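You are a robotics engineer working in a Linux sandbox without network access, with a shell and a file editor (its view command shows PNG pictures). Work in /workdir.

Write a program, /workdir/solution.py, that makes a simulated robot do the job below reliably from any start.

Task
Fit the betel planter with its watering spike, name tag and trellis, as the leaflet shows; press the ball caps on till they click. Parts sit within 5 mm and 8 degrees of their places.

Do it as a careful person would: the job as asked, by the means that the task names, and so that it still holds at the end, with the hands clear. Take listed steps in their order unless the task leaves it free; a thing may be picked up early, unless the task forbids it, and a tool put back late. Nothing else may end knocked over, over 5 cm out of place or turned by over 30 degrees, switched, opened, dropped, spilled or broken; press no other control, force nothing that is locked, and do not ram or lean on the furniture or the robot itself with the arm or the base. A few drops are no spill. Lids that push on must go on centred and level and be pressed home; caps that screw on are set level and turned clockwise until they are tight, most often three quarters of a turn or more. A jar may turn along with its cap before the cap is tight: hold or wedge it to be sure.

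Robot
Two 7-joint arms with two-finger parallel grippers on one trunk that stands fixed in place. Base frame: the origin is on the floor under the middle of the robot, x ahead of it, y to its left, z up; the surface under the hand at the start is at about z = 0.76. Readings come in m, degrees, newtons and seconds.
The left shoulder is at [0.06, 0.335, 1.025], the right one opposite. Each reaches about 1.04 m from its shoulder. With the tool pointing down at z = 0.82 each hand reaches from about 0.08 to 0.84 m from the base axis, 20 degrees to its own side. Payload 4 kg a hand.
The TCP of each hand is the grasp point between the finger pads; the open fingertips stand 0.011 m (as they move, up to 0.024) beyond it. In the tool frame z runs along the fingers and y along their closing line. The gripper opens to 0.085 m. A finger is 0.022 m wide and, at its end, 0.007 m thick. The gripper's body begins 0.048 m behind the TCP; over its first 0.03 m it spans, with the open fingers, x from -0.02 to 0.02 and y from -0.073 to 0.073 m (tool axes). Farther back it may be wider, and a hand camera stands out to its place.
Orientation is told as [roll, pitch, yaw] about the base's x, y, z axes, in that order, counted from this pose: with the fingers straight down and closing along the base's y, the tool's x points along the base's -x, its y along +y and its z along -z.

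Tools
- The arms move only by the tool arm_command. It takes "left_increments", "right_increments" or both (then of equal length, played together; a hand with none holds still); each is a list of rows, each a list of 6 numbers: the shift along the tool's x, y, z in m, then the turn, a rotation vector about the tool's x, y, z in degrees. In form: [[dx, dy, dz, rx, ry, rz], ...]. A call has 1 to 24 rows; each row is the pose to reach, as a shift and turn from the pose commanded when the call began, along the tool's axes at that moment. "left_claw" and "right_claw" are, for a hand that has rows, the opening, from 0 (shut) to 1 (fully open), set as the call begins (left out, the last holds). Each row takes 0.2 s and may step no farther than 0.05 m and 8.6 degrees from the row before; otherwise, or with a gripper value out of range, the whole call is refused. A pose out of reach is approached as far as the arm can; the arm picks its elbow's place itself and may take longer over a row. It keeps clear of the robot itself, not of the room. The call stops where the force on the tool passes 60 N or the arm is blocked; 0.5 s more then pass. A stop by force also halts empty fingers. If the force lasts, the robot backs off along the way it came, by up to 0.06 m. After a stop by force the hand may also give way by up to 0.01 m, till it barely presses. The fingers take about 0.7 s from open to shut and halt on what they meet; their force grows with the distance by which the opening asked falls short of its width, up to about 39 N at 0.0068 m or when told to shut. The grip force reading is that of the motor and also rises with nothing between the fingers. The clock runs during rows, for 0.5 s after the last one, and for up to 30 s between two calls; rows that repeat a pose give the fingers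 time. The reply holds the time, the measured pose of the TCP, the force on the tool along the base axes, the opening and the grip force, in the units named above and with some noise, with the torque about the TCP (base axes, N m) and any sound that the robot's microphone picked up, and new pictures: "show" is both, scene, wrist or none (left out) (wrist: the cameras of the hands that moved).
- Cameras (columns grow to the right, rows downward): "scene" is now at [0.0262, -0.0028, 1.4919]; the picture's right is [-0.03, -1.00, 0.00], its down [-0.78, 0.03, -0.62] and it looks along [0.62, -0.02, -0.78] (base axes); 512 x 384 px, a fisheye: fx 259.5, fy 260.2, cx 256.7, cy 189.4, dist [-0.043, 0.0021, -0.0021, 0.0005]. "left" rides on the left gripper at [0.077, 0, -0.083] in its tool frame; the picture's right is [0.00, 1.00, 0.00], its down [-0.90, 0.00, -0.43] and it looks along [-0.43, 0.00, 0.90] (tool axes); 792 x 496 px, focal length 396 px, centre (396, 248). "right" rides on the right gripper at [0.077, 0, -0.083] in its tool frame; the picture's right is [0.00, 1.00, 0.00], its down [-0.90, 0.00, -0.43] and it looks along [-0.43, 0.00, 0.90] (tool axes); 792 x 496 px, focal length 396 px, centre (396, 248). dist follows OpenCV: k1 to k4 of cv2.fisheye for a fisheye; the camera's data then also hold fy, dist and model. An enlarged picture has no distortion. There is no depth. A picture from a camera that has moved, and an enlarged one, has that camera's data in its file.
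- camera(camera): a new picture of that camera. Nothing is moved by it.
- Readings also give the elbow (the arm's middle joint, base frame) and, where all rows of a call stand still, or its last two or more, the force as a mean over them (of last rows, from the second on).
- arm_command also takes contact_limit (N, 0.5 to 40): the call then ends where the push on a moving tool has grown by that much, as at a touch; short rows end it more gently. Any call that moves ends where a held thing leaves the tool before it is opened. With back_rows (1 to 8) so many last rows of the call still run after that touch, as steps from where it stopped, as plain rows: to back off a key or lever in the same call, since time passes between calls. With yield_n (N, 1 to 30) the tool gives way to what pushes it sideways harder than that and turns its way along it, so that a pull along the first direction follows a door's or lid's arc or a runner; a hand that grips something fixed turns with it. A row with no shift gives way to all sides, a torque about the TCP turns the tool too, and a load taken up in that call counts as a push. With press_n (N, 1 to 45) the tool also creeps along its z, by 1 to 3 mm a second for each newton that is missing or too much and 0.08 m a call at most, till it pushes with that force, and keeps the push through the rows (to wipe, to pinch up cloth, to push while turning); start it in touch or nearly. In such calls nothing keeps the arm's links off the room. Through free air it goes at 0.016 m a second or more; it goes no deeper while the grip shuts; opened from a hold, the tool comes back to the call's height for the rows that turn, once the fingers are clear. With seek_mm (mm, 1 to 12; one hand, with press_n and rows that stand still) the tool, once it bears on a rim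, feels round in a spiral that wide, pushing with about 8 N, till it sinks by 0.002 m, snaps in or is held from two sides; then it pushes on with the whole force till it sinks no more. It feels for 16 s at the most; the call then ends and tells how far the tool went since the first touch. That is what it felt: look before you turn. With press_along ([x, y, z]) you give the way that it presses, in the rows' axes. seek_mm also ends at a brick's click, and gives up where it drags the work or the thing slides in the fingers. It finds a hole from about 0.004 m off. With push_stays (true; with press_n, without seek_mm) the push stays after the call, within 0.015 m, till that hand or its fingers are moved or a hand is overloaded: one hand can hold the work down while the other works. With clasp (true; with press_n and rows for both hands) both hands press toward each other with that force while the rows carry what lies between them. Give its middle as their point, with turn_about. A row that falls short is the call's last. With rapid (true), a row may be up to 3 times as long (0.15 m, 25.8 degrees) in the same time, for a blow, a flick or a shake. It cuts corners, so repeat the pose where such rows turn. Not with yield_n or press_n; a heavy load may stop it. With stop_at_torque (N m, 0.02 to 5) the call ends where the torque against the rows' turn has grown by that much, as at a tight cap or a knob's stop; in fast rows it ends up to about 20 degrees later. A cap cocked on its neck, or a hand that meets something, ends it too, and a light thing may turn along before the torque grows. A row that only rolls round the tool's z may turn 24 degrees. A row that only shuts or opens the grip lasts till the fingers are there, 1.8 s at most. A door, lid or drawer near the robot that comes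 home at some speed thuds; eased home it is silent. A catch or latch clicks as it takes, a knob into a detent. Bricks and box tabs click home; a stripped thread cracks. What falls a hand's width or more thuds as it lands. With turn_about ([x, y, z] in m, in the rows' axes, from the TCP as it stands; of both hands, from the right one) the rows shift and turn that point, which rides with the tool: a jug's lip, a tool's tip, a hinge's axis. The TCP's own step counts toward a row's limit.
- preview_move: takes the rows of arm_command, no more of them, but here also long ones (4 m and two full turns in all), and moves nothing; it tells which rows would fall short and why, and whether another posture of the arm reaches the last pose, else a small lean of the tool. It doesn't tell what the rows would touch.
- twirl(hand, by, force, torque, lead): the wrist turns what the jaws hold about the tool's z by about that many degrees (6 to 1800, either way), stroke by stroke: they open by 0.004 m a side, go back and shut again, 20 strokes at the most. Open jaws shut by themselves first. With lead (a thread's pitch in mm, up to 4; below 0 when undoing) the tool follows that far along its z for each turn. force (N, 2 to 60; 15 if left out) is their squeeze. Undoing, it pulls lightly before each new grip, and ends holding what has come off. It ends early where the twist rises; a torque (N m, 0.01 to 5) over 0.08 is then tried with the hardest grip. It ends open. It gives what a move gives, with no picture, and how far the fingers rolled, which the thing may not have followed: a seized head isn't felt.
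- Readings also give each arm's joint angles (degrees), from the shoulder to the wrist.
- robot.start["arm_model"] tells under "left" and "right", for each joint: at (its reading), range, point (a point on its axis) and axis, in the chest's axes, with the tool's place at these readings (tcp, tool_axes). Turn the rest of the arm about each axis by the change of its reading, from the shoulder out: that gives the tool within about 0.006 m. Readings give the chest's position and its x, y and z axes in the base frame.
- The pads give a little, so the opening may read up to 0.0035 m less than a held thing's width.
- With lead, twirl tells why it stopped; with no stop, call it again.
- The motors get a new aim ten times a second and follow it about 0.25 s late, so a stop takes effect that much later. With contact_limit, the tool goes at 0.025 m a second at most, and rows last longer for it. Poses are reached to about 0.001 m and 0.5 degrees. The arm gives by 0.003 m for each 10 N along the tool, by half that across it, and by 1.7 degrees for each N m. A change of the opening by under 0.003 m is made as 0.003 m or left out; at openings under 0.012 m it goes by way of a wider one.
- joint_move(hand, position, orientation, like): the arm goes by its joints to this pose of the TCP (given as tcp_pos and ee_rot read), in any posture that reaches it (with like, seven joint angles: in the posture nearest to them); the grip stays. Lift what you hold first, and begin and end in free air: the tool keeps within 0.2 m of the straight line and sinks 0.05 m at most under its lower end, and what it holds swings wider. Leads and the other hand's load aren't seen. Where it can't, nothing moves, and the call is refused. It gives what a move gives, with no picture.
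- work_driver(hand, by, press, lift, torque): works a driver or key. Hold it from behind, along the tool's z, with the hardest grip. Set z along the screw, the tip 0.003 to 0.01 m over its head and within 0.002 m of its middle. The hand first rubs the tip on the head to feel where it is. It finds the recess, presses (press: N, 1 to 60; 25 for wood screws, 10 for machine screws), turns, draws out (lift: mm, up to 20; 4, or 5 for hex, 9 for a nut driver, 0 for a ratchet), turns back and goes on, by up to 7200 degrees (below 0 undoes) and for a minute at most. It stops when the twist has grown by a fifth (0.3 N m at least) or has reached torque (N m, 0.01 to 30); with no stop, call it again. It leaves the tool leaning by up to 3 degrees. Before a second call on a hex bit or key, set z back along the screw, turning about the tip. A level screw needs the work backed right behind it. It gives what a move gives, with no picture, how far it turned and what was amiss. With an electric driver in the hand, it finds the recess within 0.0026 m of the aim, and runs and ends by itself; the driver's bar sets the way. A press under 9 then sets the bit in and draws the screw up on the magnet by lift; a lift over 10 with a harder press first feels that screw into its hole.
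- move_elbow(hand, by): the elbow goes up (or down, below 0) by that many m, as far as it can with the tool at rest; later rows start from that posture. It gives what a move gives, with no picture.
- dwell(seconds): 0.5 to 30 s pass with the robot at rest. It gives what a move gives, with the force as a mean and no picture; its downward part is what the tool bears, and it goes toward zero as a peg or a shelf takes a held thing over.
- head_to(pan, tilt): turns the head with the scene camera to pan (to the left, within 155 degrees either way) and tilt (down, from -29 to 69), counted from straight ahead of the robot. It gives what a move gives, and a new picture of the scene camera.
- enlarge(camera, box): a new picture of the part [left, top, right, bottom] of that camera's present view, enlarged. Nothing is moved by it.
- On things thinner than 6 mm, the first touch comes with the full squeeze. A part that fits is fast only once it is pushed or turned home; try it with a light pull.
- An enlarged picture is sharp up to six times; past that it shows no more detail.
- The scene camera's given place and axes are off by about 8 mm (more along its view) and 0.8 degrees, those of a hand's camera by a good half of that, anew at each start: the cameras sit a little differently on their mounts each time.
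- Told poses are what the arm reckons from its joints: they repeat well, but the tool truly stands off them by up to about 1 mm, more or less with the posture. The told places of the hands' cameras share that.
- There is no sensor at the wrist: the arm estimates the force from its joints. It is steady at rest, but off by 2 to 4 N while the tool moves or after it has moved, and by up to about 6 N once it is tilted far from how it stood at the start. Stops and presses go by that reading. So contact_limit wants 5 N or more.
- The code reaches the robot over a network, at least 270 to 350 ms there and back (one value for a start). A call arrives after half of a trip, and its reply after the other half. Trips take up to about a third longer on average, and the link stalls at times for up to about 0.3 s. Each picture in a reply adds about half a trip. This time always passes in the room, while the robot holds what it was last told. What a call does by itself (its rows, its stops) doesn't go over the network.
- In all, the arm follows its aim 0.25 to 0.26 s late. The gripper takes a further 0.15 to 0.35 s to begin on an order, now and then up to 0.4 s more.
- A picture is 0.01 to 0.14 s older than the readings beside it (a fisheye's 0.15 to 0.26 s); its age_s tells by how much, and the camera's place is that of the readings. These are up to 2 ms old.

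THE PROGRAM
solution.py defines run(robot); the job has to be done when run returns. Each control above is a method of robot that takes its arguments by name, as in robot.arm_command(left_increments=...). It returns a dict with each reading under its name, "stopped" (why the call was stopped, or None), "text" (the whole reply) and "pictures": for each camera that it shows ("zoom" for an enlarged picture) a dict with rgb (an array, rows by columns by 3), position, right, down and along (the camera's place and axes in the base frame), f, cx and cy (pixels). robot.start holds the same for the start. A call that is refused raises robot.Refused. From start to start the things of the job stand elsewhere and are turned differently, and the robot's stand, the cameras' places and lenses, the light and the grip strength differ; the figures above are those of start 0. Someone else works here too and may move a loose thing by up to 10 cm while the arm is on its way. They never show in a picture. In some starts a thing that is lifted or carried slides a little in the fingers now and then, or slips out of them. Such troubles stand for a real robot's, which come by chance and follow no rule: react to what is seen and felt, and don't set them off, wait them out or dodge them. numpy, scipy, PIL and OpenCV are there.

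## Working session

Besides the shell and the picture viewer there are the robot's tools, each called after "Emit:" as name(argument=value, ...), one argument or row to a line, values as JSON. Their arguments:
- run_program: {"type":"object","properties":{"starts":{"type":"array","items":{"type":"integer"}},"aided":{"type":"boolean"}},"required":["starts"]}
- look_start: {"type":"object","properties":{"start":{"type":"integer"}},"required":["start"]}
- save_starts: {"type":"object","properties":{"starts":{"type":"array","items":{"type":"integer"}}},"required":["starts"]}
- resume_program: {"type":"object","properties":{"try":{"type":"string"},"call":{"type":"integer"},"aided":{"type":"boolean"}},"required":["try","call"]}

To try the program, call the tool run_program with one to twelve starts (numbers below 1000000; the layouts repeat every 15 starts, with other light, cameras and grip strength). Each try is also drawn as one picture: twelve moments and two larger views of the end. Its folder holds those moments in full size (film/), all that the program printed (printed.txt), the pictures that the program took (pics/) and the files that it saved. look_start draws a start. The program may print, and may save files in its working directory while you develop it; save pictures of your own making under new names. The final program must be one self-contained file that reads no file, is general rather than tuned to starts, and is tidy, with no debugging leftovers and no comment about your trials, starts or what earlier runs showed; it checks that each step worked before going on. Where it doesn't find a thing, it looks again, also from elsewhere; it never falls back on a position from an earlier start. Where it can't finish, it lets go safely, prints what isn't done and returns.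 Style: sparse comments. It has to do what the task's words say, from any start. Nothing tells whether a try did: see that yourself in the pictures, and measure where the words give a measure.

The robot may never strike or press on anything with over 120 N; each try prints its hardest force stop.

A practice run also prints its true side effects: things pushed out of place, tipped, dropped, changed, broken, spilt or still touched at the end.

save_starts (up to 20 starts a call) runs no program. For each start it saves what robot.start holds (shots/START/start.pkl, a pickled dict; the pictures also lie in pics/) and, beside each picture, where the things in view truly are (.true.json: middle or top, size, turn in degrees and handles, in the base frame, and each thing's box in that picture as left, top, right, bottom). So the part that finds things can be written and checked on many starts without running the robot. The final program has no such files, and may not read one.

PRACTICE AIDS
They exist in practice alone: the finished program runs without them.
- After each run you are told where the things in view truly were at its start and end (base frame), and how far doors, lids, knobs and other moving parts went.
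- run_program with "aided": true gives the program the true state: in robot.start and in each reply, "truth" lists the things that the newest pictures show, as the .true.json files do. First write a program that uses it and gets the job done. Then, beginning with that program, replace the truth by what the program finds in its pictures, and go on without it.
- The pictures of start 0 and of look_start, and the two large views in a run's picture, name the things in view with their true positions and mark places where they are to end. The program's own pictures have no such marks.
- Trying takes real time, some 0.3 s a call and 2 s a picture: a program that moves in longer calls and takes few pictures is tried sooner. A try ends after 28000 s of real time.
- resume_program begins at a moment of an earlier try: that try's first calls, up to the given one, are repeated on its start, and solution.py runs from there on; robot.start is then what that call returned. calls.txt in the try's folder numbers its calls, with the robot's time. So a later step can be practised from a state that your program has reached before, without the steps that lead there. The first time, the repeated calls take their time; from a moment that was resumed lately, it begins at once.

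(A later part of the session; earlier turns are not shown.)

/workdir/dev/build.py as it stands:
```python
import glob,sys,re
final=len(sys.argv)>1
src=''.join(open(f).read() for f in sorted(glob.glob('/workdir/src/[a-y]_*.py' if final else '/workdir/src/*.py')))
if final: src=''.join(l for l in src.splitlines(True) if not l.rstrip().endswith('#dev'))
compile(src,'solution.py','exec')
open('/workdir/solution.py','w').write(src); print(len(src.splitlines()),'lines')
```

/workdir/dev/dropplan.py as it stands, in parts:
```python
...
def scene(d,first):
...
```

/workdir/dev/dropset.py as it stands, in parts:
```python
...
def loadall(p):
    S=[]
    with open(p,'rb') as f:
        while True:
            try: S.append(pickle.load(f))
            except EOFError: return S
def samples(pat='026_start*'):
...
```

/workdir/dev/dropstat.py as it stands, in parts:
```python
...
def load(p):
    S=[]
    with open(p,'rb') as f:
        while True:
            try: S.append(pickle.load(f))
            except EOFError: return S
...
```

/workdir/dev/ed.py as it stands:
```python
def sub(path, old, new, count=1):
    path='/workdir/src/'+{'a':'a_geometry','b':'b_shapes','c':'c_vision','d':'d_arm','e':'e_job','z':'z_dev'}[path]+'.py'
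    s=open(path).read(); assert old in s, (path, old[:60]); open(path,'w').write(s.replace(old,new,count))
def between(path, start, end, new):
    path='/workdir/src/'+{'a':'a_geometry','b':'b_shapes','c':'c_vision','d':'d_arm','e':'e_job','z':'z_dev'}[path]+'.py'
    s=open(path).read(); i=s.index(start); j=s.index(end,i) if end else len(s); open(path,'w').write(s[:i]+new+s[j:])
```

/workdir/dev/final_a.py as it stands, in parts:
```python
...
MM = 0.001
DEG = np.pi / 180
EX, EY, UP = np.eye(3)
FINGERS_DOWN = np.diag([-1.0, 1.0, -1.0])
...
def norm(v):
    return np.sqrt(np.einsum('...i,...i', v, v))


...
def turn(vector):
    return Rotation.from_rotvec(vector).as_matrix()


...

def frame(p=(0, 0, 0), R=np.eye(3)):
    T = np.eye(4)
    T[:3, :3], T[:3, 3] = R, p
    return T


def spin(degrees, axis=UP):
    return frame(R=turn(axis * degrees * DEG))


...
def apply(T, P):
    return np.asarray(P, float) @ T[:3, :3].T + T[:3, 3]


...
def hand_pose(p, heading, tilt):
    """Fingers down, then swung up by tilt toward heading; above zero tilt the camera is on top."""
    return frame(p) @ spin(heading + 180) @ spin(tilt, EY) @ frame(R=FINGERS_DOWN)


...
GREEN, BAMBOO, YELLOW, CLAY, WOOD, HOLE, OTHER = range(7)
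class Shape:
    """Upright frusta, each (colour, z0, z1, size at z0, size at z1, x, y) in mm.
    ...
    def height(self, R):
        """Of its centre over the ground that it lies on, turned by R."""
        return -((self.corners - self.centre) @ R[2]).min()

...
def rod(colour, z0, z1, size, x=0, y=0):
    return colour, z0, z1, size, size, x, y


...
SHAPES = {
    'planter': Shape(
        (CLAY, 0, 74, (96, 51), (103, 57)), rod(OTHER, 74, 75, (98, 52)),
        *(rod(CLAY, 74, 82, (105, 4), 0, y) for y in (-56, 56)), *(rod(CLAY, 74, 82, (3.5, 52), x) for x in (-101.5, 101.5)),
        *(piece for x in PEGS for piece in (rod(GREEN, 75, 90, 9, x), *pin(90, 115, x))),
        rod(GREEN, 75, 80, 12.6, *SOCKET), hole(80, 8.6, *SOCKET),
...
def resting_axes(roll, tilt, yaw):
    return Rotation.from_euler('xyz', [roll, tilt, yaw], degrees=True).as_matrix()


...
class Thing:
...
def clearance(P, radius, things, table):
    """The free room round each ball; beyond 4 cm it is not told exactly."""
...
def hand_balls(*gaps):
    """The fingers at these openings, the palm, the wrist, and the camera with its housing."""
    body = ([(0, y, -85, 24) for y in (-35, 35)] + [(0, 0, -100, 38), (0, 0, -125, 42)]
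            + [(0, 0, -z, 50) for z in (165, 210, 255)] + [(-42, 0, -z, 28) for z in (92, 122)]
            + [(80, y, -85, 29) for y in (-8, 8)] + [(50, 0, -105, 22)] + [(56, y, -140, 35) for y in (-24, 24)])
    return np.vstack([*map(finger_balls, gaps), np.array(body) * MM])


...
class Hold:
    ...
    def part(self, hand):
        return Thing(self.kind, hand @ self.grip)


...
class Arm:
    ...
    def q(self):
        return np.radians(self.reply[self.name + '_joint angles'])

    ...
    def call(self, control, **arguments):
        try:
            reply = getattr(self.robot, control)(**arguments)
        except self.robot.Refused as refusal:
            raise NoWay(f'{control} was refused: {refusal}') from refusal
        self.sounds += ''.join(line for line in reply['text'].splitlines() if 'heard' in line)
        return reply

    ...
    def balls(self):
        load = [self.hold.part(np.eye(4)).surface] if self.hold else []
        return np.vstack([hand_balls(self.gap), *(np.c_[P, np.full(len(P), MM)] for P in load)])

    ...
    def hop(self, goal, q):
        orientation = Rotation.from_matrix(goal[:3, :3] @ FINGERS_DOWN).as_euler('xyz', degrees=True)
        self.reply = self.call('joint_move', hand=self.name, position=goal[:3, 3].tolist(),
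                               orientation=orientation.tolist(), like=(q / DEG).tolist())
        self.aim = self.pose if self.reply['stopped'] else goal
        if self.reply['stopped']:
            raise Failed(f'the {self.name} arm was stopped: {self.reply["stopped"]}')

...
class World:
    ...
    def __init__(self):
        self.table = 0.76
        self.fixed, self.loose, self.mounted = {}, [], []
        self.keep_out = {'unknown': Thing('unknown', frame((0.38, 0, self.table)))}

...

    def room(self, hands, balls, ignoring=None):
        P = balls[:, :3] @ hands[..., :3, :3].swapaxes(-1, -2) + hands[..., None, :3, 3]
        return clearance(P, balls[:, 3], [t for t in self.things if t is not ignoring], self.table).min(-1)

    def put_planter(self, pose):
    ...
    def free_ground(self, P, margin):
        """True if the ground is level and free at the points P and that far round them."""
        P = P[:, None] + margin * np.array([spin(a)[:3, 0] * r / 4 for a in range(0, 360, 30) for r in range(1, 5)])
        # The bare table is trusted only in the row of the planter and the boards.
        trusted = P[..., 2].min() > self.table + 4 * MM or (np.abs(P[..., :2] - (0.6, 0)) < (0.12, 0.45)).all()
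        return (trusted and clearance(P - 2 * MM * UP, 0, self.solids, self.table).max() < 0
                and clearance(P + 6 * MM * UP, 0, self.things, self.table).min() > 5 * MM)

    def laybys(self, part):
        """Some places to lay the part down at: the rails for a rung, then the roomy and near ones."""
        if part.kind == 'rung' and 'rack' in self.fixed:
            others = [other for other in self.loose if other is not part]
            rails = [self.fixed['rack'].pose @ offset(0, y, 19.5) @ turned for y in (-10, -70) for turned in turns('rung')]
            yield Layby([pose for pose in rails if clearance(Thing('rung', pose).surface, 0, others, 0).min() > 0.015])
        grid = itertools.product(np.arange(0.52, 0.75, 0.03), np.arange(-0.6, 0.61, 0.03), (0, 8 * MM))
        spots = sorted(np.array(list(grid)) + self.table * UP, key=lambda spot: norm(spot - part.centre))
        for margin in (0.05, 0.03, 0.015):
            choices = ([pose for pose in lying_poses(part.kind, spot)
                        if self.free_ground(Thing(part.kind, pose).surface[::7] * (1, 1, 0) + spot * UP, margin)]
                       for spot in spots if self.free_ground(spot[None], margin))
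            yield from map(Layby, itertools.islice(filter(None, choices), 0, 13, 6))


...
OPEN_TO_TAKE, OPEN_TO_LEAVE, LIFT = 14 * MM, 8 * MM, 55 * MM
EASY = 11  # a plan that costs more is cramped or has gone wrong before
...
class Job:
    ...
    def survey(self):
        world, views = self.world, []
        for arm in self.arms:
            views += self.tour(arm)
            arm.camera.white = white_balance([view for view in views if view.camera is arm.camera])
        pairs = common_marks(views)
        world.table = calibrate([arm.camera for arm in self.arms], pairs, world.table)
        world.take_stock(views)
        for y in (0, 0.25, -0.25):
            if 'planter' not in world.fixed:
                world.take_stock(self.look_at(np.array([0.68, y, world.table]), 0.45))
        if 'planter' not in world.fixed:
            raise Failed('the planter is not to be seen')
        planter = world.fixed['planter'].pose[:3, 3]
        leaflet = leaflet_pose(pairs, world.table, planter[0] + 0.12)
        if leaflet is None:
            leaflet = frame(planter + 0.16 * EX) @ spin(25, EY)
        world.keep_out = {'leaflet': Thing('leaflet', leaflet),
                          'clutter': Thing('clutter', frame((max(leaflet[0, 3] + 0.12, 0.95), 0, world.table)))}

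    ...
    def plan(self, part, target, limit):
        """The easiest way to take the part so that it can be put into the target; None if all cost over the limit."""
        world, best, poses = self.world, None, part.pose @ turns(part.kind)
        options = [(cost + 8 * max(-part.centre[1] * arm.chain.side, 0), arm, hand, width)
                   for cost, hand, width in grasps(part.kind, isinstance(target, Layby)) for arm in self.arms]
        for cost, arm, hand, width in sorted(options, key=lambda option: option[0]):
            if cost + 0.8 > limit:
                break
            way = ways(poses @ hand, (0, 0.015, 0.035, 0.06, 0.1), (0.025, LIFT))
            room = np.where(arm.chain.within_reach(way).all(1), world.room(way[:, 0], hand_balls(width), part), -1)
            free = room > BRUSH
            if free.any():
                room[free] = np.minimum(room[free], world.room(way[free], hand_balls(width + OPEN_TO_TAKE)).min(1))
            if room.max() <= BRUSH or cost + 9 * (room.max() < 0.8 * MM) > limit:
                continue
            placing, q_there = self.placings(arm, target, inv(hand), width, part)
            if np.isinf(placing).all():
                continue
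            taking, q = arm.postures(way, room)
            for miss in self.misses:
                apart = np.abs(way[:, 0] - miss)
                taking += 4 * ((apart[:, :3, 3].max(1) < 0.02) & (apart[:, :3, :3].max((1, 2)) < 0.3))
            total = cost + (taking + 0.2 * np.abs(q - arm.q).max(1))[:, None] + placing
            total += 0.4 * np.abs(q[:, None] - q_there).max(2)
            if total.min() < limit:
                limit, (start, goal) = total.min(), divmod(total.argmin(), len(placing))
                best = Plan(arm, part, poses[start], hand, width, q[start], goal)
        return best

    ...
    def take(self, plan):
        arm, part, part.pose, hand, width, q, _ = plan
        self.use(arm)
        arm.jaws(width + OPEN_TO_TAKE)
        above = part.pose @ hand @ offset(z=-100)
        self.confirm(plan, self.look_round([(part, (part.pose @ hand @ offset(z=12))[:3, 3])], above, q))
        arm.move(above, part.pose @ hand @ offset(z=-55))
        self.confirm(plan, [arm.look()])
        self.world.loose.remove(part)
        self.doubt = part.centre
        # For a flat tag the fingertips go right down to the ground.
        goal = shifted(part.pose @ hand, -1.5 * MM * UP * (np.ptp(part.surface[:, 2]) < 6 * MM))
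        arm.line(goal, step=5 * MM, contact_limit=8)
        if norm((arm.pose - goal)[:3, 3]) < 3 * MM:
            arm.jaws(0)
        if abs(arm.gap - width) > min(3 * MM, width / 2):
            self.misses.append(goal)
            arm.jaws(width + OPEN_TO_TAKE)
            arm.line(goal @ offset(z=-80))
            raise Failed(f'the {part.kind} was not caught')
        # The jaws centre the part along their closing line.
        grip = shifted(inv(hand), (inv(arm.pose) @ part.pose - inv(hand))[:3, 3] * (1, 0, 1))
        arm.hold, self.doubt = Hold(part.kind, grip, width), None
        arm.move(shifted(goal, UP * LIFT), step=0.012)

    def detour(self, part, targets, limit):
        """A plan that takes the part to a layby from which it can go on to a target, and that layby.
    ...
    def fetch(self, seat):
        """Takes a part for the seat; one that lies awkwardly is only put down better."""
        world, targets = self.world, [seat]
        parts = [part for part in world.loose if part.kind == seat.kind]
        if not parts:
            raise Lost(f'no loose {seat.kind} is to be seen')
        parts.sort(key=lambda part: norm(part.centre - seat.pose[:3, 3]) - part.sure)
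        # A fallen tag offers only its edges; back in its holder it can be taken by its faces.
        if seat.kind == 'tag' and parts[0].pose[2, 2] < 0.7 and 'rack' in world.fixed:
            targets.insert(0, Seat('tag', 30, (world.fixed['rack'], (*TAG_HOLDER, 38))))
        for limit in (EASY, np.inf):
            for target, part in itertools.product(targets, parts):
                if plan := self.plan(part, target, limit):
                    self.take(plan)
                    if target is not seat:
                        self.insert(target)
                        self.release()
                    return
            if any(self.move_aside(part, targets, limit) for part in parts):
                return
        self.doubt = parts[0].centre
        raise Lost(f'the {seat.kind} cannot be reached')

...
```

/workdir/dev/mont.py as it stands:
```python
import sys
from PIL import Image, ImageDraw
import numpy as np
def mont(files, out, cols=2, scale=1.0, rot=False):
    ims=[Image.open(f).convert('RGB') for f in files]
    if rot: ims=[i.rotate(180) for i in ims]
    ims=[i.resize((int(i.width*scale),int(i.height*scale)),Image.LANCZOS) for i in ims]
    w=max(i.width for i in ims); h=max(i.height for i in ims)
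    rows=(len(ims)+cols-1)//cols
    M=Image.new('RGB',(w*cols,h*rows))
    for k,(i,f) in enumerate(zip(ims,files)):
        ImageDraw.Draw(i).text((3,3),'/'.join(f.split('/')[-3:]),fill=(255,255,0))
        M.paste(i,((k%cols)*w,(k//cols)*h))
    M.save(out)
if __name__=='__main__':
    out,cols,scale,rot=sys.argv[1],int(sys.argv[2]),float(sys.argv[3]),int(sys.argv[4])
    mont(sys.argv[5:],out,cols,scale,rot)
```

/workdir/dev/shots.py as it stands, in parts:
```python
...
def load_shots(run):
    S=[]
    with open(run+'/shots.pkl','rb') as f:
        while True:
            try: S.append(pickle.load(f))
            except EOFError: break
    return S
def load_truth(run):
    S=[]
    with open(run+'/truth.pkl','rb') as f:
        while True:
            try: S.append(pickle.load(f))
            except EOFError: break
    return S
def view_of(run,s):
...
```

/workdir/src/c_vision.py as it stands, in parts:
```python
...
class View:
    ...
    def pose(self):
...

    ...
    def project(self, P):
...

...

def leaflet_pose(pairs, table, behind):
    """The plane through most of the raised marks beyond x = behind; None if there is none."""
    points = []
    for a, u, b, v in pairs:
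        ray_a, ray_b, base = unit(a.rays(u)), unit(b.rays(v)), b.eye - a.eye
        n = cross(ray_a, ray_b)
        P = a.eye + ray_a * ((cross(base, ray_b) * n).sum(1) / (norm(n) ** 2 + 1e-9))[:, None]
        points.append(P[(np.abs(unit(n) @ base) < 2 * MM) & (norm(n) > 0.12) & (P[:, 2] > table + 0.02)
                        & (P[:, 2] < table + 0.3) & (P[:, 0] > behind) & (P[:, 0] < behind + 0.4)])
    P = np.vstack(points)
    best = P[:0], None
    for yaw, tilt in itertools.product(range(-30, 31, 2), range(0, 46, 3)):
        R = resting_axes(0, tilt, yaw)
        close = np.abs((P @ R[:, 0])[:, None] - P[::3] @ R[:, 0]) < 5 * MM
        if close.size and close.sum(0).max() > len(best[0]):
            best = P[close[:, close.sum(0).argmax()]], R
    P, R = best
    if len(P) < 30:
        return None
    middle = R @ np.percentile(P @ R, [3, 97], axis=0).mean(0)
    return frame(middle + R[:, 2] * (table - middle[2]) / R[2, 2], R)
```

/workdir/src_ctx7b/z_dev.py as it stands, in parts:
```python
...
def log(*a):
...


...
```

```bash
cd /workdir && cat > dev/bare.py <<'EOF'
exec(open('/workdir/dev/shots.py').read().split("if __name__")[0])
CELL=2*MM
GRID=np.stack(np.meshgrid(np.arange(0.3,1.1,CELL),np.arange(-0.9,0.9,CELL),indexing='ij'),-1)
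def agreement(views,table):
    P=np.dstack([GRID,np.full(GRID.shape[:2],table)])
    mean=lambda a: cv2.blur(a,(W,W))
    tops=[]
    for view in views:
        top=cv2.remap(view.image,view.project(P).astype('f4'),None,cv2.INTER_LINEAR)
        top=np.log(top.sum(2)+30)
        top-=cv2.GaussianBlur(top,(0,0),1.5)
        inside=(np.abs(view.project(P)-view.middle)<view.middle-12).all(2)
        tops.append(np.tanh(top/0.03)*inside)
    return np.max([mean(a*b) for a,b in itertools.combinations(tops,2)],0)
W=9
def survey_views(run):
    S=load_shots(run); looks=[s for s in S if s['name']=='look']
    views=[view_of(run,s)[0] for s in looks[:10]]
    for v,s in zip(views,looks):
        later=next((x for x in looks[10:] if x['pic'][0]==s['pic'][0]),None)
        if later: v.camera.mount=later['mount']; v.camera.white=later['white']
    return views,looks
def true_of(run,name):
    return next((t for n,T in load_truth(run) for t in T if t['name']==name),None)
if __name__=='__main__':
    ims=[]
    for run in sys.argv[1:]:
        views,looks=survey_views(run)
        t0=time.time(); n=agreement(views,0.76); print(time.time()-t0)
        im=cv2.applyColorMap((n.clip(0,1)*255).astype('u1'),cv2.COLORMAP_JET)
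        for name,r in (('steel thali',0.136),('side plate',0.084)):
            t=true_of(run,name)
            if t: cv2.circle(im,(round((t['centre'][1]+0.9)/CELL),round((t['centre'][0]-0.3)/CELL)),round(r/CELL),(255,255,255),1)
        ims.append(im[::-1,::-1][:340,50:])
    cv2.imwrite('/tmp/s.png',np.vstack(ims))
EOF
python dev/bare.py runs/027_start75 runs/027_start76 runs/027_start80
```

```text
0.7558836936950684
0.5036740303039551
0.5436644554138184
```

View /tmp/s.png

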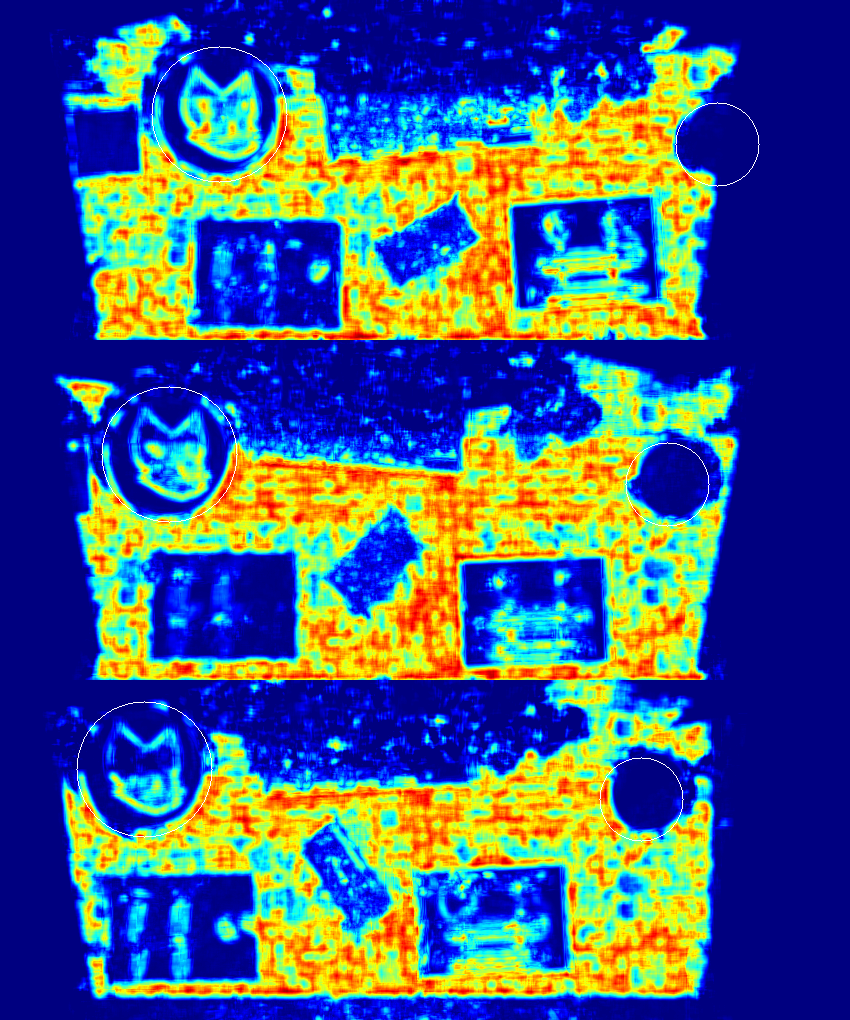

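```bash
cd /workdir && cat > /tmp/e.py <<'EOF'
exec(open('dev/ed.py').read())
sub('c', """def leaflet_pose(pairs, table, behind):""", '''class Cloth:
    """Where the table is bare, as its pattern agrees between views, and where strange things such as dishes stand."""

    CELL, CORNER, HEIGHT = 2 * MM, np.array([0.3, -0.9]), 30 * MM

    def __init__(self, views, table, known):
        self.table, cells = table, np.moveaxis(np.indices((400, 900)), 0, -1)
        P, tops = np.dstack([self.CORNER + self.CELL * cells, np.full(cells.shape[:2], table)]), []
        for view in views:
            pixels = view.project(P).astype('f4')
            top = np.log(cv2.remap(view.image, pixels, None, cv2.INTER_LINEAR).sum(2) + 30)
            inside = (np.abs(pixels - view.middle) < view.middle - 12).all(2)
            tops.append(np.tanh((top - cv2.GaussianBlur(top, (0, 0), 1.5)) / 0.03) * inside)
        agreed = np.max([cv2.blur(a * b, (9, 9)) for a, b in itertools.combinations(tops, 2)], 0) > 0.35
        covered = clearance(P + 4 * MM * UP, 0, known, 0) < 0.015
        labels = cv2.connectedComponents((agreed | covered).astype('u1'))[1]
        ground = labels == 1 + np.bincount(labels.ravel())[1:].argmax()
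        ground = self.depth(self.depth(ground) > -0.02) > 0.02
        self.bare, self.strange = self.depth(ground), self.depth(~ground & np.maximum.accumulate(ground))

    def depth(self, mask):
        """How far each cell lies inside the mask; below zero outside."""
        inside, outside = (cv2.distanceTransform(m.astype('u1'), cv2.DIST_L2, 5) for m in (mask, ~mask))
        return (inside - outside) * self.CELL

    def at(self, field, P):
        cell = ((P[..., :2] - self.CORNER) / self.CELL).round().astype(int).clip(0, np.array(field.shape) - 1)
        return field[cell[..., 0], cell[..., 1]]

    def room(self, P, radius):
        """The free room between balls and the strange things, whose rims may overhang."""
        return np.maximum(-8 * MM - self.at(self.strange, P), P[..., 2] - self.table - self.HEIGHT) - radius


def leaflet_pose(pairs, table, behind):''')
EOF
python /tmp/e.py; cat dev/load.py | head -12; cat > dev/cloth.py <<'EOF'
exec(open('/workdir/dev/bare.py').read().split("\nif __name__")[0])
def cloth_of(run):
    views,looks=survey_views(run)
    things=[Thing(*t) for t in looks[10]['others']]
    known=[t for t in things if t.kind in('planter','rack','stand')]
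    return Cloth(views,0.76,known),things
if __name__=='__main__':
    ims=[]
    for run in sys.argv[1:]:
        t0=time.time(); c,things=cloth_of(run)
        im=np.zeros((400,900,3),'u1'); im[c.bare>0]=(90,160,90); im[c.strange>-0.008]=(60,60,200)
        P=np.dstack([GRID,np.full(GRID.shape[:2],0.764)]); im[clearance(P,0,things,0)<0]=(200,200,200)
        if os.path.exists(run+'/truth.pkl'):
          for name,r in (('steel thali',0.136),('side plate',0.084)):
            t=true_of(run,name)
            if t: cv2.circle(im,(round((t['centre'][1]+0.9)/CELL),round((t['centre'][0]-0.3)/CELL)),round(r/CELL),(255,255,255),2)
        cv2.rectangle(im,(225,90),(675,210),(0,255,255),1)
        im=np.ascontiguousarray(cv2.resize(im[::-1,::-1],None,fx=.5,fy=.5,interpolation=cv2.INTER_AREA)); cv2.putText(im,run[-12:],(3,195),0,.4,(255,255,255),1); ims.append(im)
    while len(ims)%3: ims.append(ims[0]*0)
    cv2.imwrite('/tmp/s.png',np.vstack([np.hstack(ims[i:i+3]) for i in range(0,len(ims),3)]))
EOF
python dev/build.py; python dev/cloth.py runs/026_start6[0-9] runs/026_start7[0-4]
```

```text
import glob,pickle,time,sys
import numpy as np
from PIL import Image
np.set_printoptions(precision=2,suppress=True,linewidth=170)
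def log(*a): pass
exec(compile(''.join(open(f).read() for f in sorted(glob.glob('/workdir/src/[a-y]_*.py'))),'src','exec'))
def pose_of(r,h): return frame(r[h+'_tcp_pos'],Rotation.from_euler('xyz',r[h+'_ee_rot'],degrees=True).as_matrix()@FINGERS_DOWN)
def pack(ims,out,W=1600):
    x=y=hm=0; pos=[]
    for i in ims:
        if x+i.shape[1]>W: x=0;y+=hm;hm=0
        pos.append((x,y)); x+=i.shape[1]+4; hm=max(hm,i.shape[0]+4)
1745 lines
```

View /tmp/s.png

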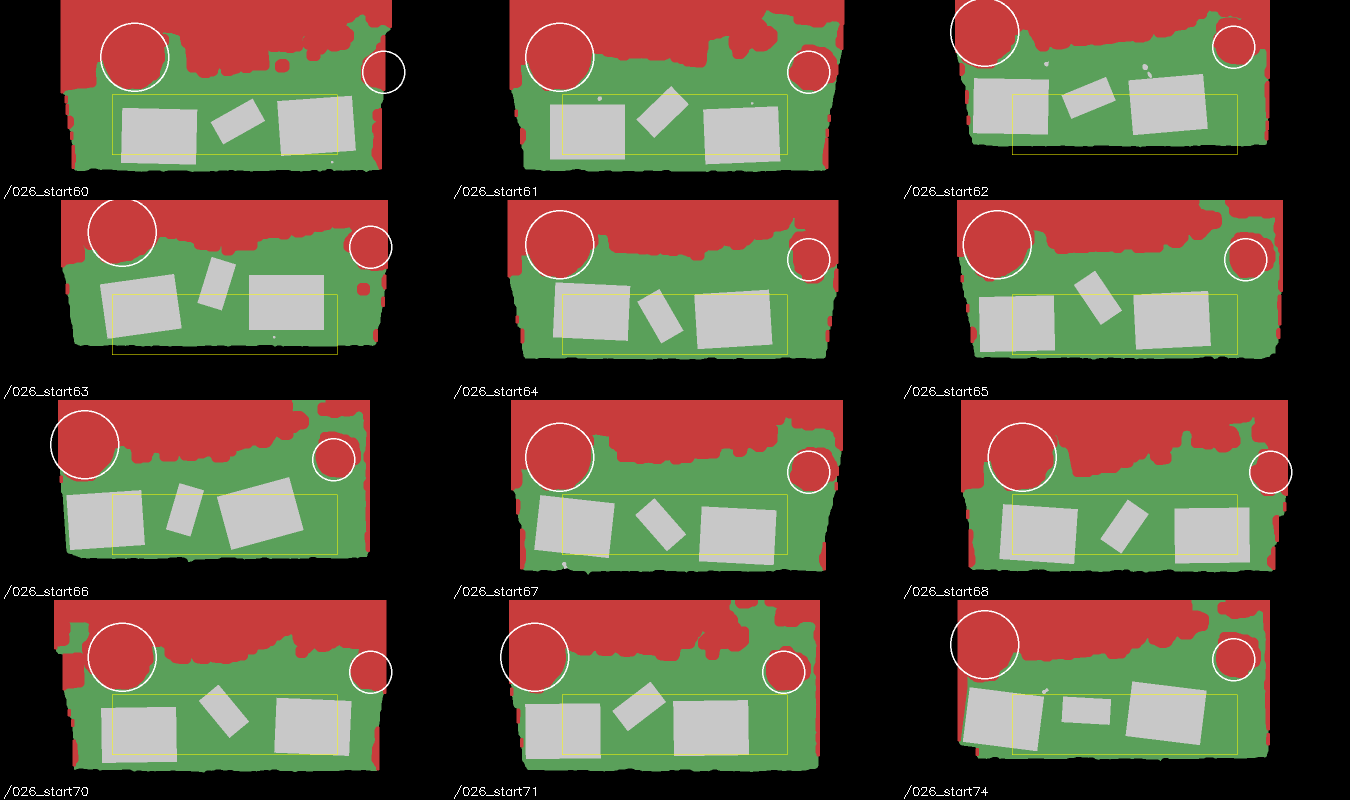

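```bash
cd /workdir && cat > /tmp/e.py <<'EOF'
exec(open('dev/ed.py').read())
sub('c', """        ground = self.depth(self.depth(ground) > -0.02) > 0.02
        self.bare, self.strange = self.depth(ground), self.depth(~ground & np.maximum.accumulate(ground))
""", """        self.bare = self.depth(self.depth(ground) > -0.02) - 0.02
        behind_front_edge = np.maximum.accumulate(self.bare > 0)
        self.strange = self.depth(self.depth(behind_front_edge & (self.bare <= 0)) > 0.03) + 0.03
""")
sub('e', """        self.table = 0.76
        self.fixed,""", """        self.table, self.cloth = 0.76, None
        self.fixed,""")
sub('e', """    def room(self, hands, balls, ignoring=None):
        P = balls[:, :3] @ hands[..., :3, :3].swapaxes(-1, -2) + hands[..., None, :3, 3]
        return clearance(P, balls[:, 3], [t for t in self.things if t is not ignoring], self.table).min(-1)
""", """    def room(self, hands, balls, ignoring=None):
        things = [thing for thing in self.things if thing is not ignoring]
        return clearance(apply(hands, balls[:, :3]), balls[:, 3], things, self.table).min(-1)
""")
sub('a', """    return np.asarray(P, float) @ T[:3, :3].T + T[:3, 3]
""", """    return np.asarray(P, float) @ T[..., :3, :3].swapaxes(-1, -2) + (T[:3, 3] if T.ndim == 2 else T[..., None, :3, 3])
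""")
sub('c', """    def room(self, P, radius):
        \"\"\"The free room between balls and the strange things, whose rims may overhang.\"\"\"
        return np.maximum(-8 * MM - self.at(self.strange, P), P[..., 2] - self.table - self.HEIGHT) - radius
""", """    def room(self, hands, balls):
        \"\"\"The free room between the hand and the strange things, whose rims may overhang.\"\"\"
        P = apply(hands, balls[:, :3])
        return (np.maximum(-8 * MM - self.at(self.strange, P), P[..., 2] - self.table - self.HEIGHT) - balls[:, 3]).min(-1)
""")
sub('e', """        # The bare table is trusted only in the row of the planter and the boards.
        trusted = P[..., 2].min() > self.table + 4 * MM or (np.abs(P[..., :2] - (0.6, 0)) < (0.12, 0.45)).all()
        return (trusted and clearance(P - 2 * MM * UP, 0, self.solids, self.table).max() < 0
""", """        return (self.cloth.at(self.cloth.bare, P).min() > 0.03
                and clearance(P - 2 * MM * UP, 0, self.solids, self.table).max() < 0
""")
sub('e', "np.arange(0.52, 0.75, 0.03)", "np.arange(0.49, 0.78, 0.03)")
sub('e', """        planter = world.fixed['planter'].pose[:3, 3]
        leaflet =""", """        world.cloth = Cloth(views, world.table, world.fixed.values())
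        planter = world.fixed['planter'].pose[:3, 3]
        leaflet =""")
sub('e', """            for miss in self.misses:
                apart = np.abs(way[:, 0] - miss)
                taking += 4 * ((apart[:, :3, 3].max(1) < 0.02) & (apart[:, :3, :3].max((1, 2)) < 0.3))
""", """            taking += np.clip(2 - world.cloth.room(way[:, 0], hand_balls(width + OPEN_TO_TAKE)) / (2 * MM), 0, 12)
            for miss in self.misses:
                apart = np.abs(way[:, 0] - miss)
                taking += (apart[:, :3, 3].max(1) < 0.02) * (1.5 + 2.5 * (apart[:, :3, :3].max((1, 2)) < 0.3))
""")
sub('e', """        if abs(arm.gap - width) > min(3 * MM, width / 2):
""", """        # Too wide a gap means that something else was caught along with the part.
        if not width - min(3 * MM, width / 2) < arm.gap < width + MM:
""")
EOF
python /tmp/e.py; cat > dev/thali.py <<'EOF'
exec(open('/workdir/dev/dropplan.py').read().split("\nif __name__")[0])
exec(open('/workdir/dev/cloth.py').read().split("\nif __name__")[0].split('\n',1)[1])
exec(open('/workdir/dev/bare.py').read().split("\nif __name__")[0].split('\n',1)[1])
SHAPES['thali']=Shape((OTHER,0,21,122,131),rod(OTHER,21,23,136))
def one(run,kind,rng):
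    d=next(x for x in loadall(run+'/drops.pkl')); d=dict(d,run=run,kind=kind)
    cloth,things=CL[run]
    d['before']=[(t.kind,t.pose) for t in things]+[(k,p) for k,p in d['before'] if k in('leaflet','clutter')]
    job,seat=scene(d,d['before']); w=job.world; w.cloth=cloth
    th=Thing('thali',frame((*true_of(run,'steel thali')['centre'][:2],0.76)))
    for _ in range(200):
        a=rng.uniform(170,250)*DEG; out=np.array([np.cos(a),np.sin(a),0])
        yaw=a/DEG+90+rng.choice([0,180])+rng.normal(0,20); R=resting_axes(0,{'cap':96}.get(kind,90),yaw); sh=SHAPES[kind]
        for r in np.arange(0.1,0.25,0.001):
            p=Thing(kind,frame(th.pose[:3,3]+out*r+UP*sh.height(R),R)@frame(-sh.centre))
            if clearance(p.surface,0,[th],0).min()>0.0005: break
        if clearance(p.surface,0,w.things,0).min()>0: break
    else: return None
    w.loose=[q for q in w.loose if q.kind!=kind]+[p]
    res=[]
    for use in (False,True):
        keep=Cloth.room
        if not use: Cloth.room=lambda s,h,b:np.ones(len(h))
        for limit in (EASY,np.inf):
            plan=job.plan(p,seat,limit); via=''
            if not plan:
                plan=(job.detour(p,[seat],limit) or (None,))[0]; via='L'
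            if plan: break
        Cloth.room=keep
        if not plan: res.append('none'); continue
        H=plan.pose@plan.hand; B=hand_balls(plan.width+OPEN_TO_TAKE)
        res.append(f"{via}c{job.cost:.0f} z{plan.hand[2,3]/MM:.0f} true {clearance(apply(H,B[:,:3]),B[:,3],[th],0).min()/MM:5.1f} map {cloth.room(H[None],B)[0]/MM:5.1f}")
    return res
CL={}
if __name__=='__main__':
    for run in sys.argv[1:]:
        CL[run]=cloth_of(run); rng=np.random.default_rng(int(run[-2:]))
        for kind in ('long cane','long cane','short cane','cap'):
            t0=time.time(); r=one(run,kind,rng); print(run[-2:],kind.ljust(10),' | '.join(x.ljust(34) for x in r) if r else None,f'{time.time()-t0:.0f}s',flush=True)
EOF
(timeout 560 python dev/thali.py runs/026_start6[0-4] > /tmp/a.txt 2>&1 &  timeout 560 python dev/thali.py runs/026_start6[5-8] runs/026_start74 > /tmp/b.txt 2>&1; wait); cat /tmp/a.txt /tmp/b.txt | tail -50
```

```text
60 long cane  c7 z99 true -11.2 map -15.2        | Lc5 z8 true   8.0 map   9.3        15s
60 long cane  Lc5 z54 true  -5.9 map  -1.5       | Lc5 z87 true  -3.4 map   4.3       19s
60 short cane c7 z57 true  -9.0 map  -5.0        | c11 z55 true  -7.2 map  -3.8       3s
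60 cap        c5 z22 true  -8.7 map -12.2        | Lc4 z16 true  -2.1 map   7.2       17s
61 long cane  c7 z97 true -12.8 map -20.9        | Lc6 z10 true  -0.1 map   3.8       25s
61 long cane  c6 z97 true  -4.5 map  -2.2        | c8 z102 true  -4.6 map  -1.0       4s
61 short cane c6 z58 true -10.0 map -14.2        | c14 z63 true  -8.7 map -12.2       62s
61 cap        c6 z22 true -12.2 map -15.5        | Lc6 z16 true  -2.4 map   2.5       25s
62 long cane  Lc5 z66 true -10.4 map  -7.0       | Lc5 z36 true  -4.0 map  -0.2       115s
62 long cane  Lc5 z97 true -10.1 map -19.1       | c27 z55 true  -3.6 map -10.2       80s
62 short cane Lc4 z66 true -10.6 map  -9.9       | Lc4 z66 true -10.6 map  -9.9       62s
62 cap        c8 z17 true  -7.8 map -17.5        | c19 z17 true  -7.8 map -17.5       48s
63 long cane  Lc4 z101 true  -6.3 map   0.9      | Lc4 z101 true  -6.3 map   0.9      23s
63 long cane  c5 z107 true   1.3 map  16.4       | c5 z107 true   1.3 map  16.4       2s
65 long cane  Lc9 z97 true   4.1 map  -6.6       | c21 z104 true   4.7 map  -5.8      91s
65 long cane  Lc9 z97 true -10.1 map  -9.5       | Lc7 z10 true   6.6 map  14.7       54s
65 short cane Lc5 z58 true -10.1 map -19.1       | c28 z60 true -12.3 map -21.3       74s
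65 cap        c6 z21 true  -8.8 map  -9.5        | c12 z22 true  -9.1 map  -8.7       77s
66 long cane  Lc5 z55 true -13.7 map -18.1       | Lc5 z-2 true  -9.0 map -10.6       125s
66 long cane  c4 z110 true  -4.5 map  -6.0       | c9 z110 true  -4.5 map  -6.0       4s
66 short cane c5 z65 true -11.4 map -12.1        | c13 z65 true -11.4 map -12.1       55s
66 cap        c6 z22 true  -9.1 map -12.7        | Lc4 z16 true   3.5 map   3.3       13s
```

```bash
cd /workdir; pkill -f dev/thali.py; cat > dev/blocked.py <<'EOF'
exec(open('/workdir/dev/dropset.py').read().split("\nif __name__")[0])
SHAPES['thali']=Shape((OTHER,0,21,122,131),rod(OTHER,21,23,136))
import collections
n=collections.Counter(); TH={}
for d in samples():
    t,f=d['true'],d['found']; n[d['kind']]+=1
    if not t or t['centre'][2]<.7: print(d['name'],d['kind'],'floor/none'); continue
    if not f: print(d['name'],d['kind'],'not found',t['centre']); continue
    if d['run'] not in TH: TH[d['run']]=next((x['centre'] for _,T in load_truth(d['run']) for x in T if x['name']=='steel thali'),None)
    obs=[Thing(k,p) for k,p in d['before'] if k in('planter','leaflet')]
    if TH[d['run']]: obs.append(Thing('thali',frame((*TH[d['run']][:2],.76))))
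    c={o.kind:np.percentile(clearance(f.surface,0,[o],0),[0,100])/MM for o in obs}
    near={k:v.round() for k,v in c.items() if v[0]<15}
    if near: print(d['name'],d['kind'],'z',t['centre'][2],near)
print(n)
EOF
python dev/blocked.py; grep -l DROPPED runs/02[3-9]*/log.txt runs/03*/log.txt | wc -l; for r in 023 024 025 028 033; do echo $r $(ls -d runs/${r}_* | wc -l) starts; grep -h -B12 DROPPED runs/${r}_*/log.txt | grep "PLAN" | awk '{for(i=1;i<=NF;i++) if($i=="PLAN") print $(i+1)}' | sort | uniq -c | tr '\n' ' '; echo; done
```

```text
60.4 rung z 0.773 {'planter': array([  2., 788.])}
60.8 cap floor/none
61.6 short cane z 0.805 {'planter': array([10., 34.])}
62.4 rung z 0.819 {'planter': array([  8., 829.])}
63.6 short cane z 0.768 {'planter': array([  4., 776.])}
63.8 cap z 0.846 {'planter': array([-0., 18.])}
64.3 long cane z 0.832 {'planter': array([15., 66.])}
64.8 cap z 0.772 {'planter': array([ 4., 36.])}
65.0 spike z 0.794 {'planter': array([14., 54.])}
65.4 rung z 0.776 {'planter': array([  5., 789.])}
66.3 long cane z 0.769 {'planter': array([  4., 772.])}
66.8 cap z 0.771 {'thali': array([ 8., 38.])}
67.4 rung z 0.778 {'planter': array([ 14., 792.])}
68.2 long cane z 0.783 {'thali': array([  0., 785.])}
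68.5 short cane z 0.769 {'planter': array([  8., 776.])}
68.7 cap floor/none
70.8 cap z 0.771 {'planter': array([ 6., 31.])}
74.3 long cane z 0.769 {'leaflet': array([  1., 777.])}
74.7 cap z 0.847 {'planter': array([ 1., 22.])}
Counter({'long cane': 24, 'short cane': 24, 'rung': 21, 'cap': 14, 'tag': 12, 'spike': 11})
23
023 12 starts
      1 long       1 rung       1 tag 
024 12 starts
      1 long       1 rung       1 short       1 tag 
025 6 starts
      2 long       2 rung       1 short       7 spike       4 tag 
028 12 starts
      1 rung       1 short 
033 1 starts
      2 short 
```

```bash
cd /workdir && cat > /tmp/e.py <<'EOF'
exec(open('dev/ed.py').read())
sub('d', """        orientation = Rotation.from_matrix(goal[:3, :3] @ FINGERS_DOWN).as_euler('xyz', degrees=True)
        self.reply = self.call('joint_move', hand=self.name, position=goal[:3, 3].tolist(),
                               orientation=orientation.tolist(), like=(q / DEG).tolist())
""", """        self.reply = self.call('joint_move', hand=self.name, position=goal[:3, 3].tolist(),
                               orientation=roll_pitch_yaw(goal[:3, :3] @ FINGERS_DOWN), like=(q / DEG).tolist())
""")
sub('a', """def frame(p=""", """def roll_pitch_yaw(R):
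    yaw = np.arctan2(R[1, 0], R[0, 0])
    R = turn(-yaw * UP) @ R
    return np.degrees([np.arctan2(-R[1, 2], R[1, 1]), np.arctan2(-R[2, 0], R[0, 0]), yaw]).tolist()


def frame(p=""")
sub('e', "for limit in (EASY, np.inf):", "for limit in (EASY, EASY + 6, np.inf):")
EOF
python /tmp/e.py; python - <<'EOF'
exec(open('/workdir/dev/load.py').read())
Rs=list(Rotation.random(2000,random_state=1).as_matrix())+[hand_pose((0,0,0),h,t)[:3,:3]@FINGERS_DOWN for h in range(0,360,15) for t in (90,-90,0,180)]
print(max(np.abs(Rotation.from_euler('xyz',roll_pitch_yaw(R),degrees=True).as_matrix()-R).max() for R in Rs))
EOF
P=runs/032_start1000/pics; python dev/mont.py /tmp/s.png 3 0.62 0 $P/391_right.png $P/395_right.png $P/399_right.png
```

```text
7.771561172376096e-16
```

View /tmp/s.png

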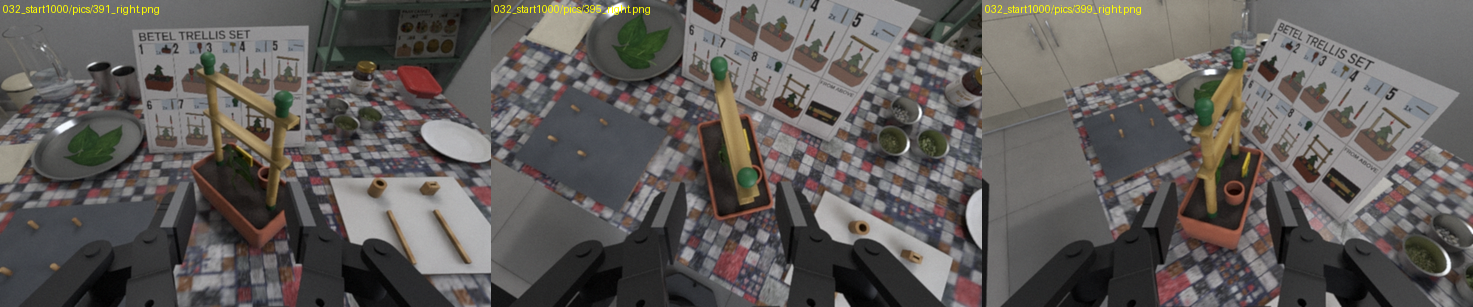

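```bash
cd /workdir && cat > dev/endtag.py <<'EOF'
# usage: run planter_x planter_y yaw : crops round the tag's seat in every picture that shows it well, with the seated tag's corners marked
import sys,glob,json,numpy as np,cv2
run,x,y,yaw=sys.argv[1],*map(float,sys.argv[2:5]); a=np.radians(yaw); R=np.array([[np.cos(a),-np.sin(a),0],[np.sin(a),np.cos(a),0],[0,0,1]])
o=np.array([x,y,.76])+R@[.034,-.034,.040]
C=o+np.array([(-22.8,0,78),(22.8,0,78),(22.8,0,52),(-22.8,0,52),(0,0,40.5)])*.001@R.T
out=[]
for f in sorted(glob.glob(run+'/pics/*t.json')):
    j=json.load(open(f)); A=np.array([j['right'],j['down'],j['along']]); c=(C-j['position'])@A.T
    if c[:,2].min()<.05: continue
    p=c[:,:2]/c[:,2:]*j['f']+[j['cx'],j['cy']]
    if p.min()<20 or p[:,0].max()>770 or p[:,1].max()>470: continue
    r=.055/c[:,2].mean()*j['f']; m=p.mean(0); s=110/r
    im=cv2.warpAffine(cv2.imread(f[:-4]+'png'),np.array([[s,0,110-s*m[0]],[0,s,110-s*m[1]]]),(220,220),flags=cv2.INTER_CUBIC)
    for q in (p-m)*s+110: cv2.circle(im,tuple(int(v) for v in q),2,(255,0,255),-1)
    cv2.putText(im,f.split('/')[-1][:-5],(3,12),0,.4,(255,255,255),1); out.append((abs(np.dot(R[:,1],(C.mean(0)-j['position'])))/c[:,2].mean()**2,int(f.split('/')[-1][:3]),im))
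late=[v for v in out if v[1]>110]
pick=sorted(sorted(late[:-3],key=lambda v:-v[0])[:3],key=lambda v:v[1])+late[-3:]
cv2.imwrite(sys.argv[5] if len(sys.argv)>5 else '/tmp/s.png',np.hstack([v[2] for v in pick]))
EOF
python dev/endtag.py runs/032_start1000 0.653 0.004 39
```

```text
(no output)
```

View /tmp/s.png

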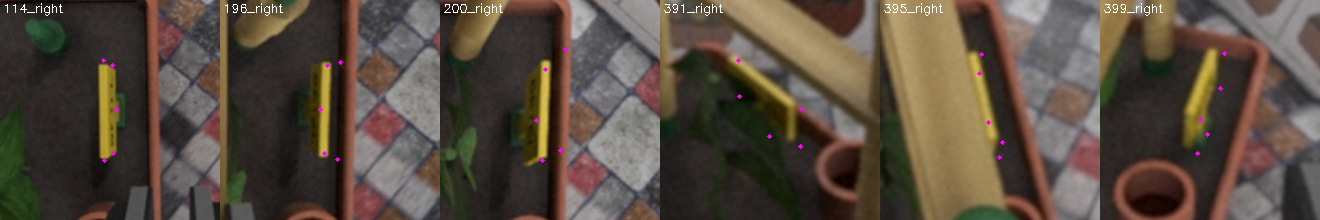

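```bash
cd /workdir && cat > dev/z_resume.py <<'EOF'


# practice only: go on from a moment at which the first seats are already filled
_FILLED, _mount = 3, Job.mount


def _mount_rest(self, seat):
    w = self.world
    w.fixed.setdefault('stand', Thing('stand', frame((0.622, 0.485, w.table)) @ spin(-97)))
    if self.seats.index(seat) >= _FILLED:
        return _mount(self, seat)
    seat.part.pose = seat.pose
    w.loose = [p for p in w.loose if p.kind != seat.kind or norm(p.centre - seat.part.centre) > 0.09]
    w.mounted.append(seat.part)


Job.mount = _mount_rest
EOF
cp dev/z_resume.py src/zz_resume.py && python dev/build.py && rm src/zz_resume.py
```

```text
1771 lines
```

Emit:
resume_program(
  try="032_start1004",
  call=152,
)

```text
start 1004: the program crashed; ended at 326 s after 0 calls; force stops 0; side effects: none; picture: runs/035_start1004/film.png
truly, at the start (base frame, m): betel planter middle [0.657, 0.154, 0.854], turned -93.0 degrees; long cane middle [0.693, 0.562, 0.839], turned -97.0 degrees; rung middle [0.577, -0.156, 0.782], turned -97.0 degrees; short cane middle [0.603, 0.573, 0.812], turned -97.0 degrees; long cane middle [0.682, 0.477, 0.839], turned -97.0 degrees; rung middle [0.636, -0.164, 0.782], turned -97.0 degrees; short cane middle [0.592, 0.489, 0.812], turned -97.0 degrees; watering spike middle [0.737, -0.265, 0.802], turned 156.0 degrees; name tag middle [0.703, -0.232, 0.807], turned -97.0 degrees; ball cap middle [0.734, 0.319, 0.771], turned 40.0 degrees; ball cap middle [0.602, 0.407, 0.78], turned -147.0 degrees; cane board middle [0.622, 0.485, 0.775], turned -97.0 degrees
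truly, at the end (base frame, m): betel planter middle [0.657, 0.154, 0.854], turned -93.0 degrees; long cane middle [0.81, 0.437, 0.769], turned -162.0 degrees; rung middle [0.576, -0.156, 0.782], turned -97.0 degrees; short cane middle [0.603, 0.573, 0.812], turned -97.0 degrees; long cane middle [0.661, 0.228, 0.922], turned -131.0 degrees; rung middle [0.636, -0.164, 0.782], turned -97.0 degrees; short cane middle [0.592, 0.489, 0.812], turned -97.0 degrees; watering spike middle [0.628, 0.192, 0.839], turned -162.0 degrees; name tag middle [0.62, 0.121, 0.839], turned -93.0 degrees; ball cap middle [0.734, 0.319, 0.771], turned 40.0 degrees; ball cap middle [0.601, 0.408, 0.78], turned 157.0 degrees; cane board middle [0.622, 0.485, 0.775], turned -97.0 degrees; fresh betel leaf middle [0.871, 0.554, 0.765], its own corners [[0.847, 0.498, 0.764], [0.905, 0.504, 0.765], [0.875, 0.62, 0.764], [0.871, 0.619, 0.764]], 100% lying open; steel thali middle [0.92, 0.56, 0.771], turned -90.0 degrees; fresh betel leaf middle [0.947, 0.516, 0.765], its own corners [[0.909, 0.555, 0.765], [0.895, 0.505, 0.766], [0.952, 0.49, 0.765], [0.966, 0.537, 0.764]], 100% lying open; fresh betel leaf middle [0.949, 0.594, 0.765], its own corners [[0.891, 0.611, 0.764], [0.906, 0.552, 0.766], [0.962, 0.562, 0.765], [0.945, 0.628, 0.764]], 100% lying open
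Traceback (most recent call last):
  File "solution.py", line 1690, in run
    job = Job(robot)
  File "solution.py", line 1162, in __init__
    self.left, self.right = self.arms = [Arm(robot, name, self.world) for name in ('left', 'right')]
                                         ~~~^^^^^^^^^^^^^^^^^^^^^^^^^
  File "solution.py", line 765, in __init__
    self.camera = Camera(robot.start['pictures'][name], self.pose)
                         ~~~~~~~~~~~~~~~~~~~~~~~^^^^^^
KeyError: 'right'
```

```bash
cd /workdir && cat >> dev/z_resume.py <<'EOF'
_run = run


def run(robot):
    for name in ('left', 'right'):
        robot.start['pictures'][name] = robot.camera(camera=name)['pictures'][name]
    _run(robot)
EOF
cp dev/z_resume.py src/zz_resume.py && python dev/build.py && rm src/zz_resume.py; ls src
```

```text
1778 lines
a_geometry.py
b_shapes.py
c_vision.py
d_arm.py
e_job.py
z_dev.py
```

Emit:
resume_program(
  try="032_start1004",
  call=152,
)

```text
start 1004: the program ran to its end; ended at 1123 s after 342 calls; force stops 0; side effects: none; picture: runs/036_start1004/film.png
truly, at the start (base frame, m): betel planter middle [0.657, 0.154, 0.854], turned -93.0 degrees; long cane middle [0.693, 0.562, 0.839], turned -97.0 degrees; rung middle [0.577, -0.156, 0.782], turned -97.0 degrees; short cane middle [0.603, 0.573, 0.812], turned -97.0 degrees; long cane middle [0.682, 0.477, 0.839], turned -97.0 degrees; rung middle [0.636, -0.164, 0.782], turned -97.0 degrees; short cane middle [0.592, 0.489, 0.812], turned -97.0 degrees; watering spike middle [0.737, -0.265, 0.802], turned 156.0 degrees; name tag middle [0.703, -0.232, 0.807], turned -97.0 degrees; ball cap middle [0.734, 0.319, 0.771], turned 40.0 degrees; ball cap middle [0.602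, 0.407, 0.78], turned -147.0 degrees; cane board middle [0.622, 0.485, 0.775], turned -97.0 degrees
truly, at the end (base frame, m): betel planter middle [0.657, 0.154, 0.854], turned -93.0 degrees; long cane middle [0.652, 0.079, 0.921], turned -134.0 degrees; rung middle [0.657, 0.154, 1.042], turned -93.0 degrees; short cane middle [0.652, 0.079, 1.012], turned -177.0 degrees; long cane middle [0.661, 0.228, 0.921], turned -131.0 degrees; rung middle [0.656, 0.154, 0.964], turned -93.0 degrees; short cane middle [0.661, 0.228, 1.012], turned -145.0 degrees; watering spike middle [0.628, 0.192, 0.839], turned -162.0 degrees; name tag middle [0.621, 0.121, 0.839], turned -93.0 degrees; ball cap middle [0.661, 0.228, 1.062], turned -101.0 degrees; ball cap middle [0.652, 0.079, 1.062], turned 133.0 degrees
DONE 1112.6
```

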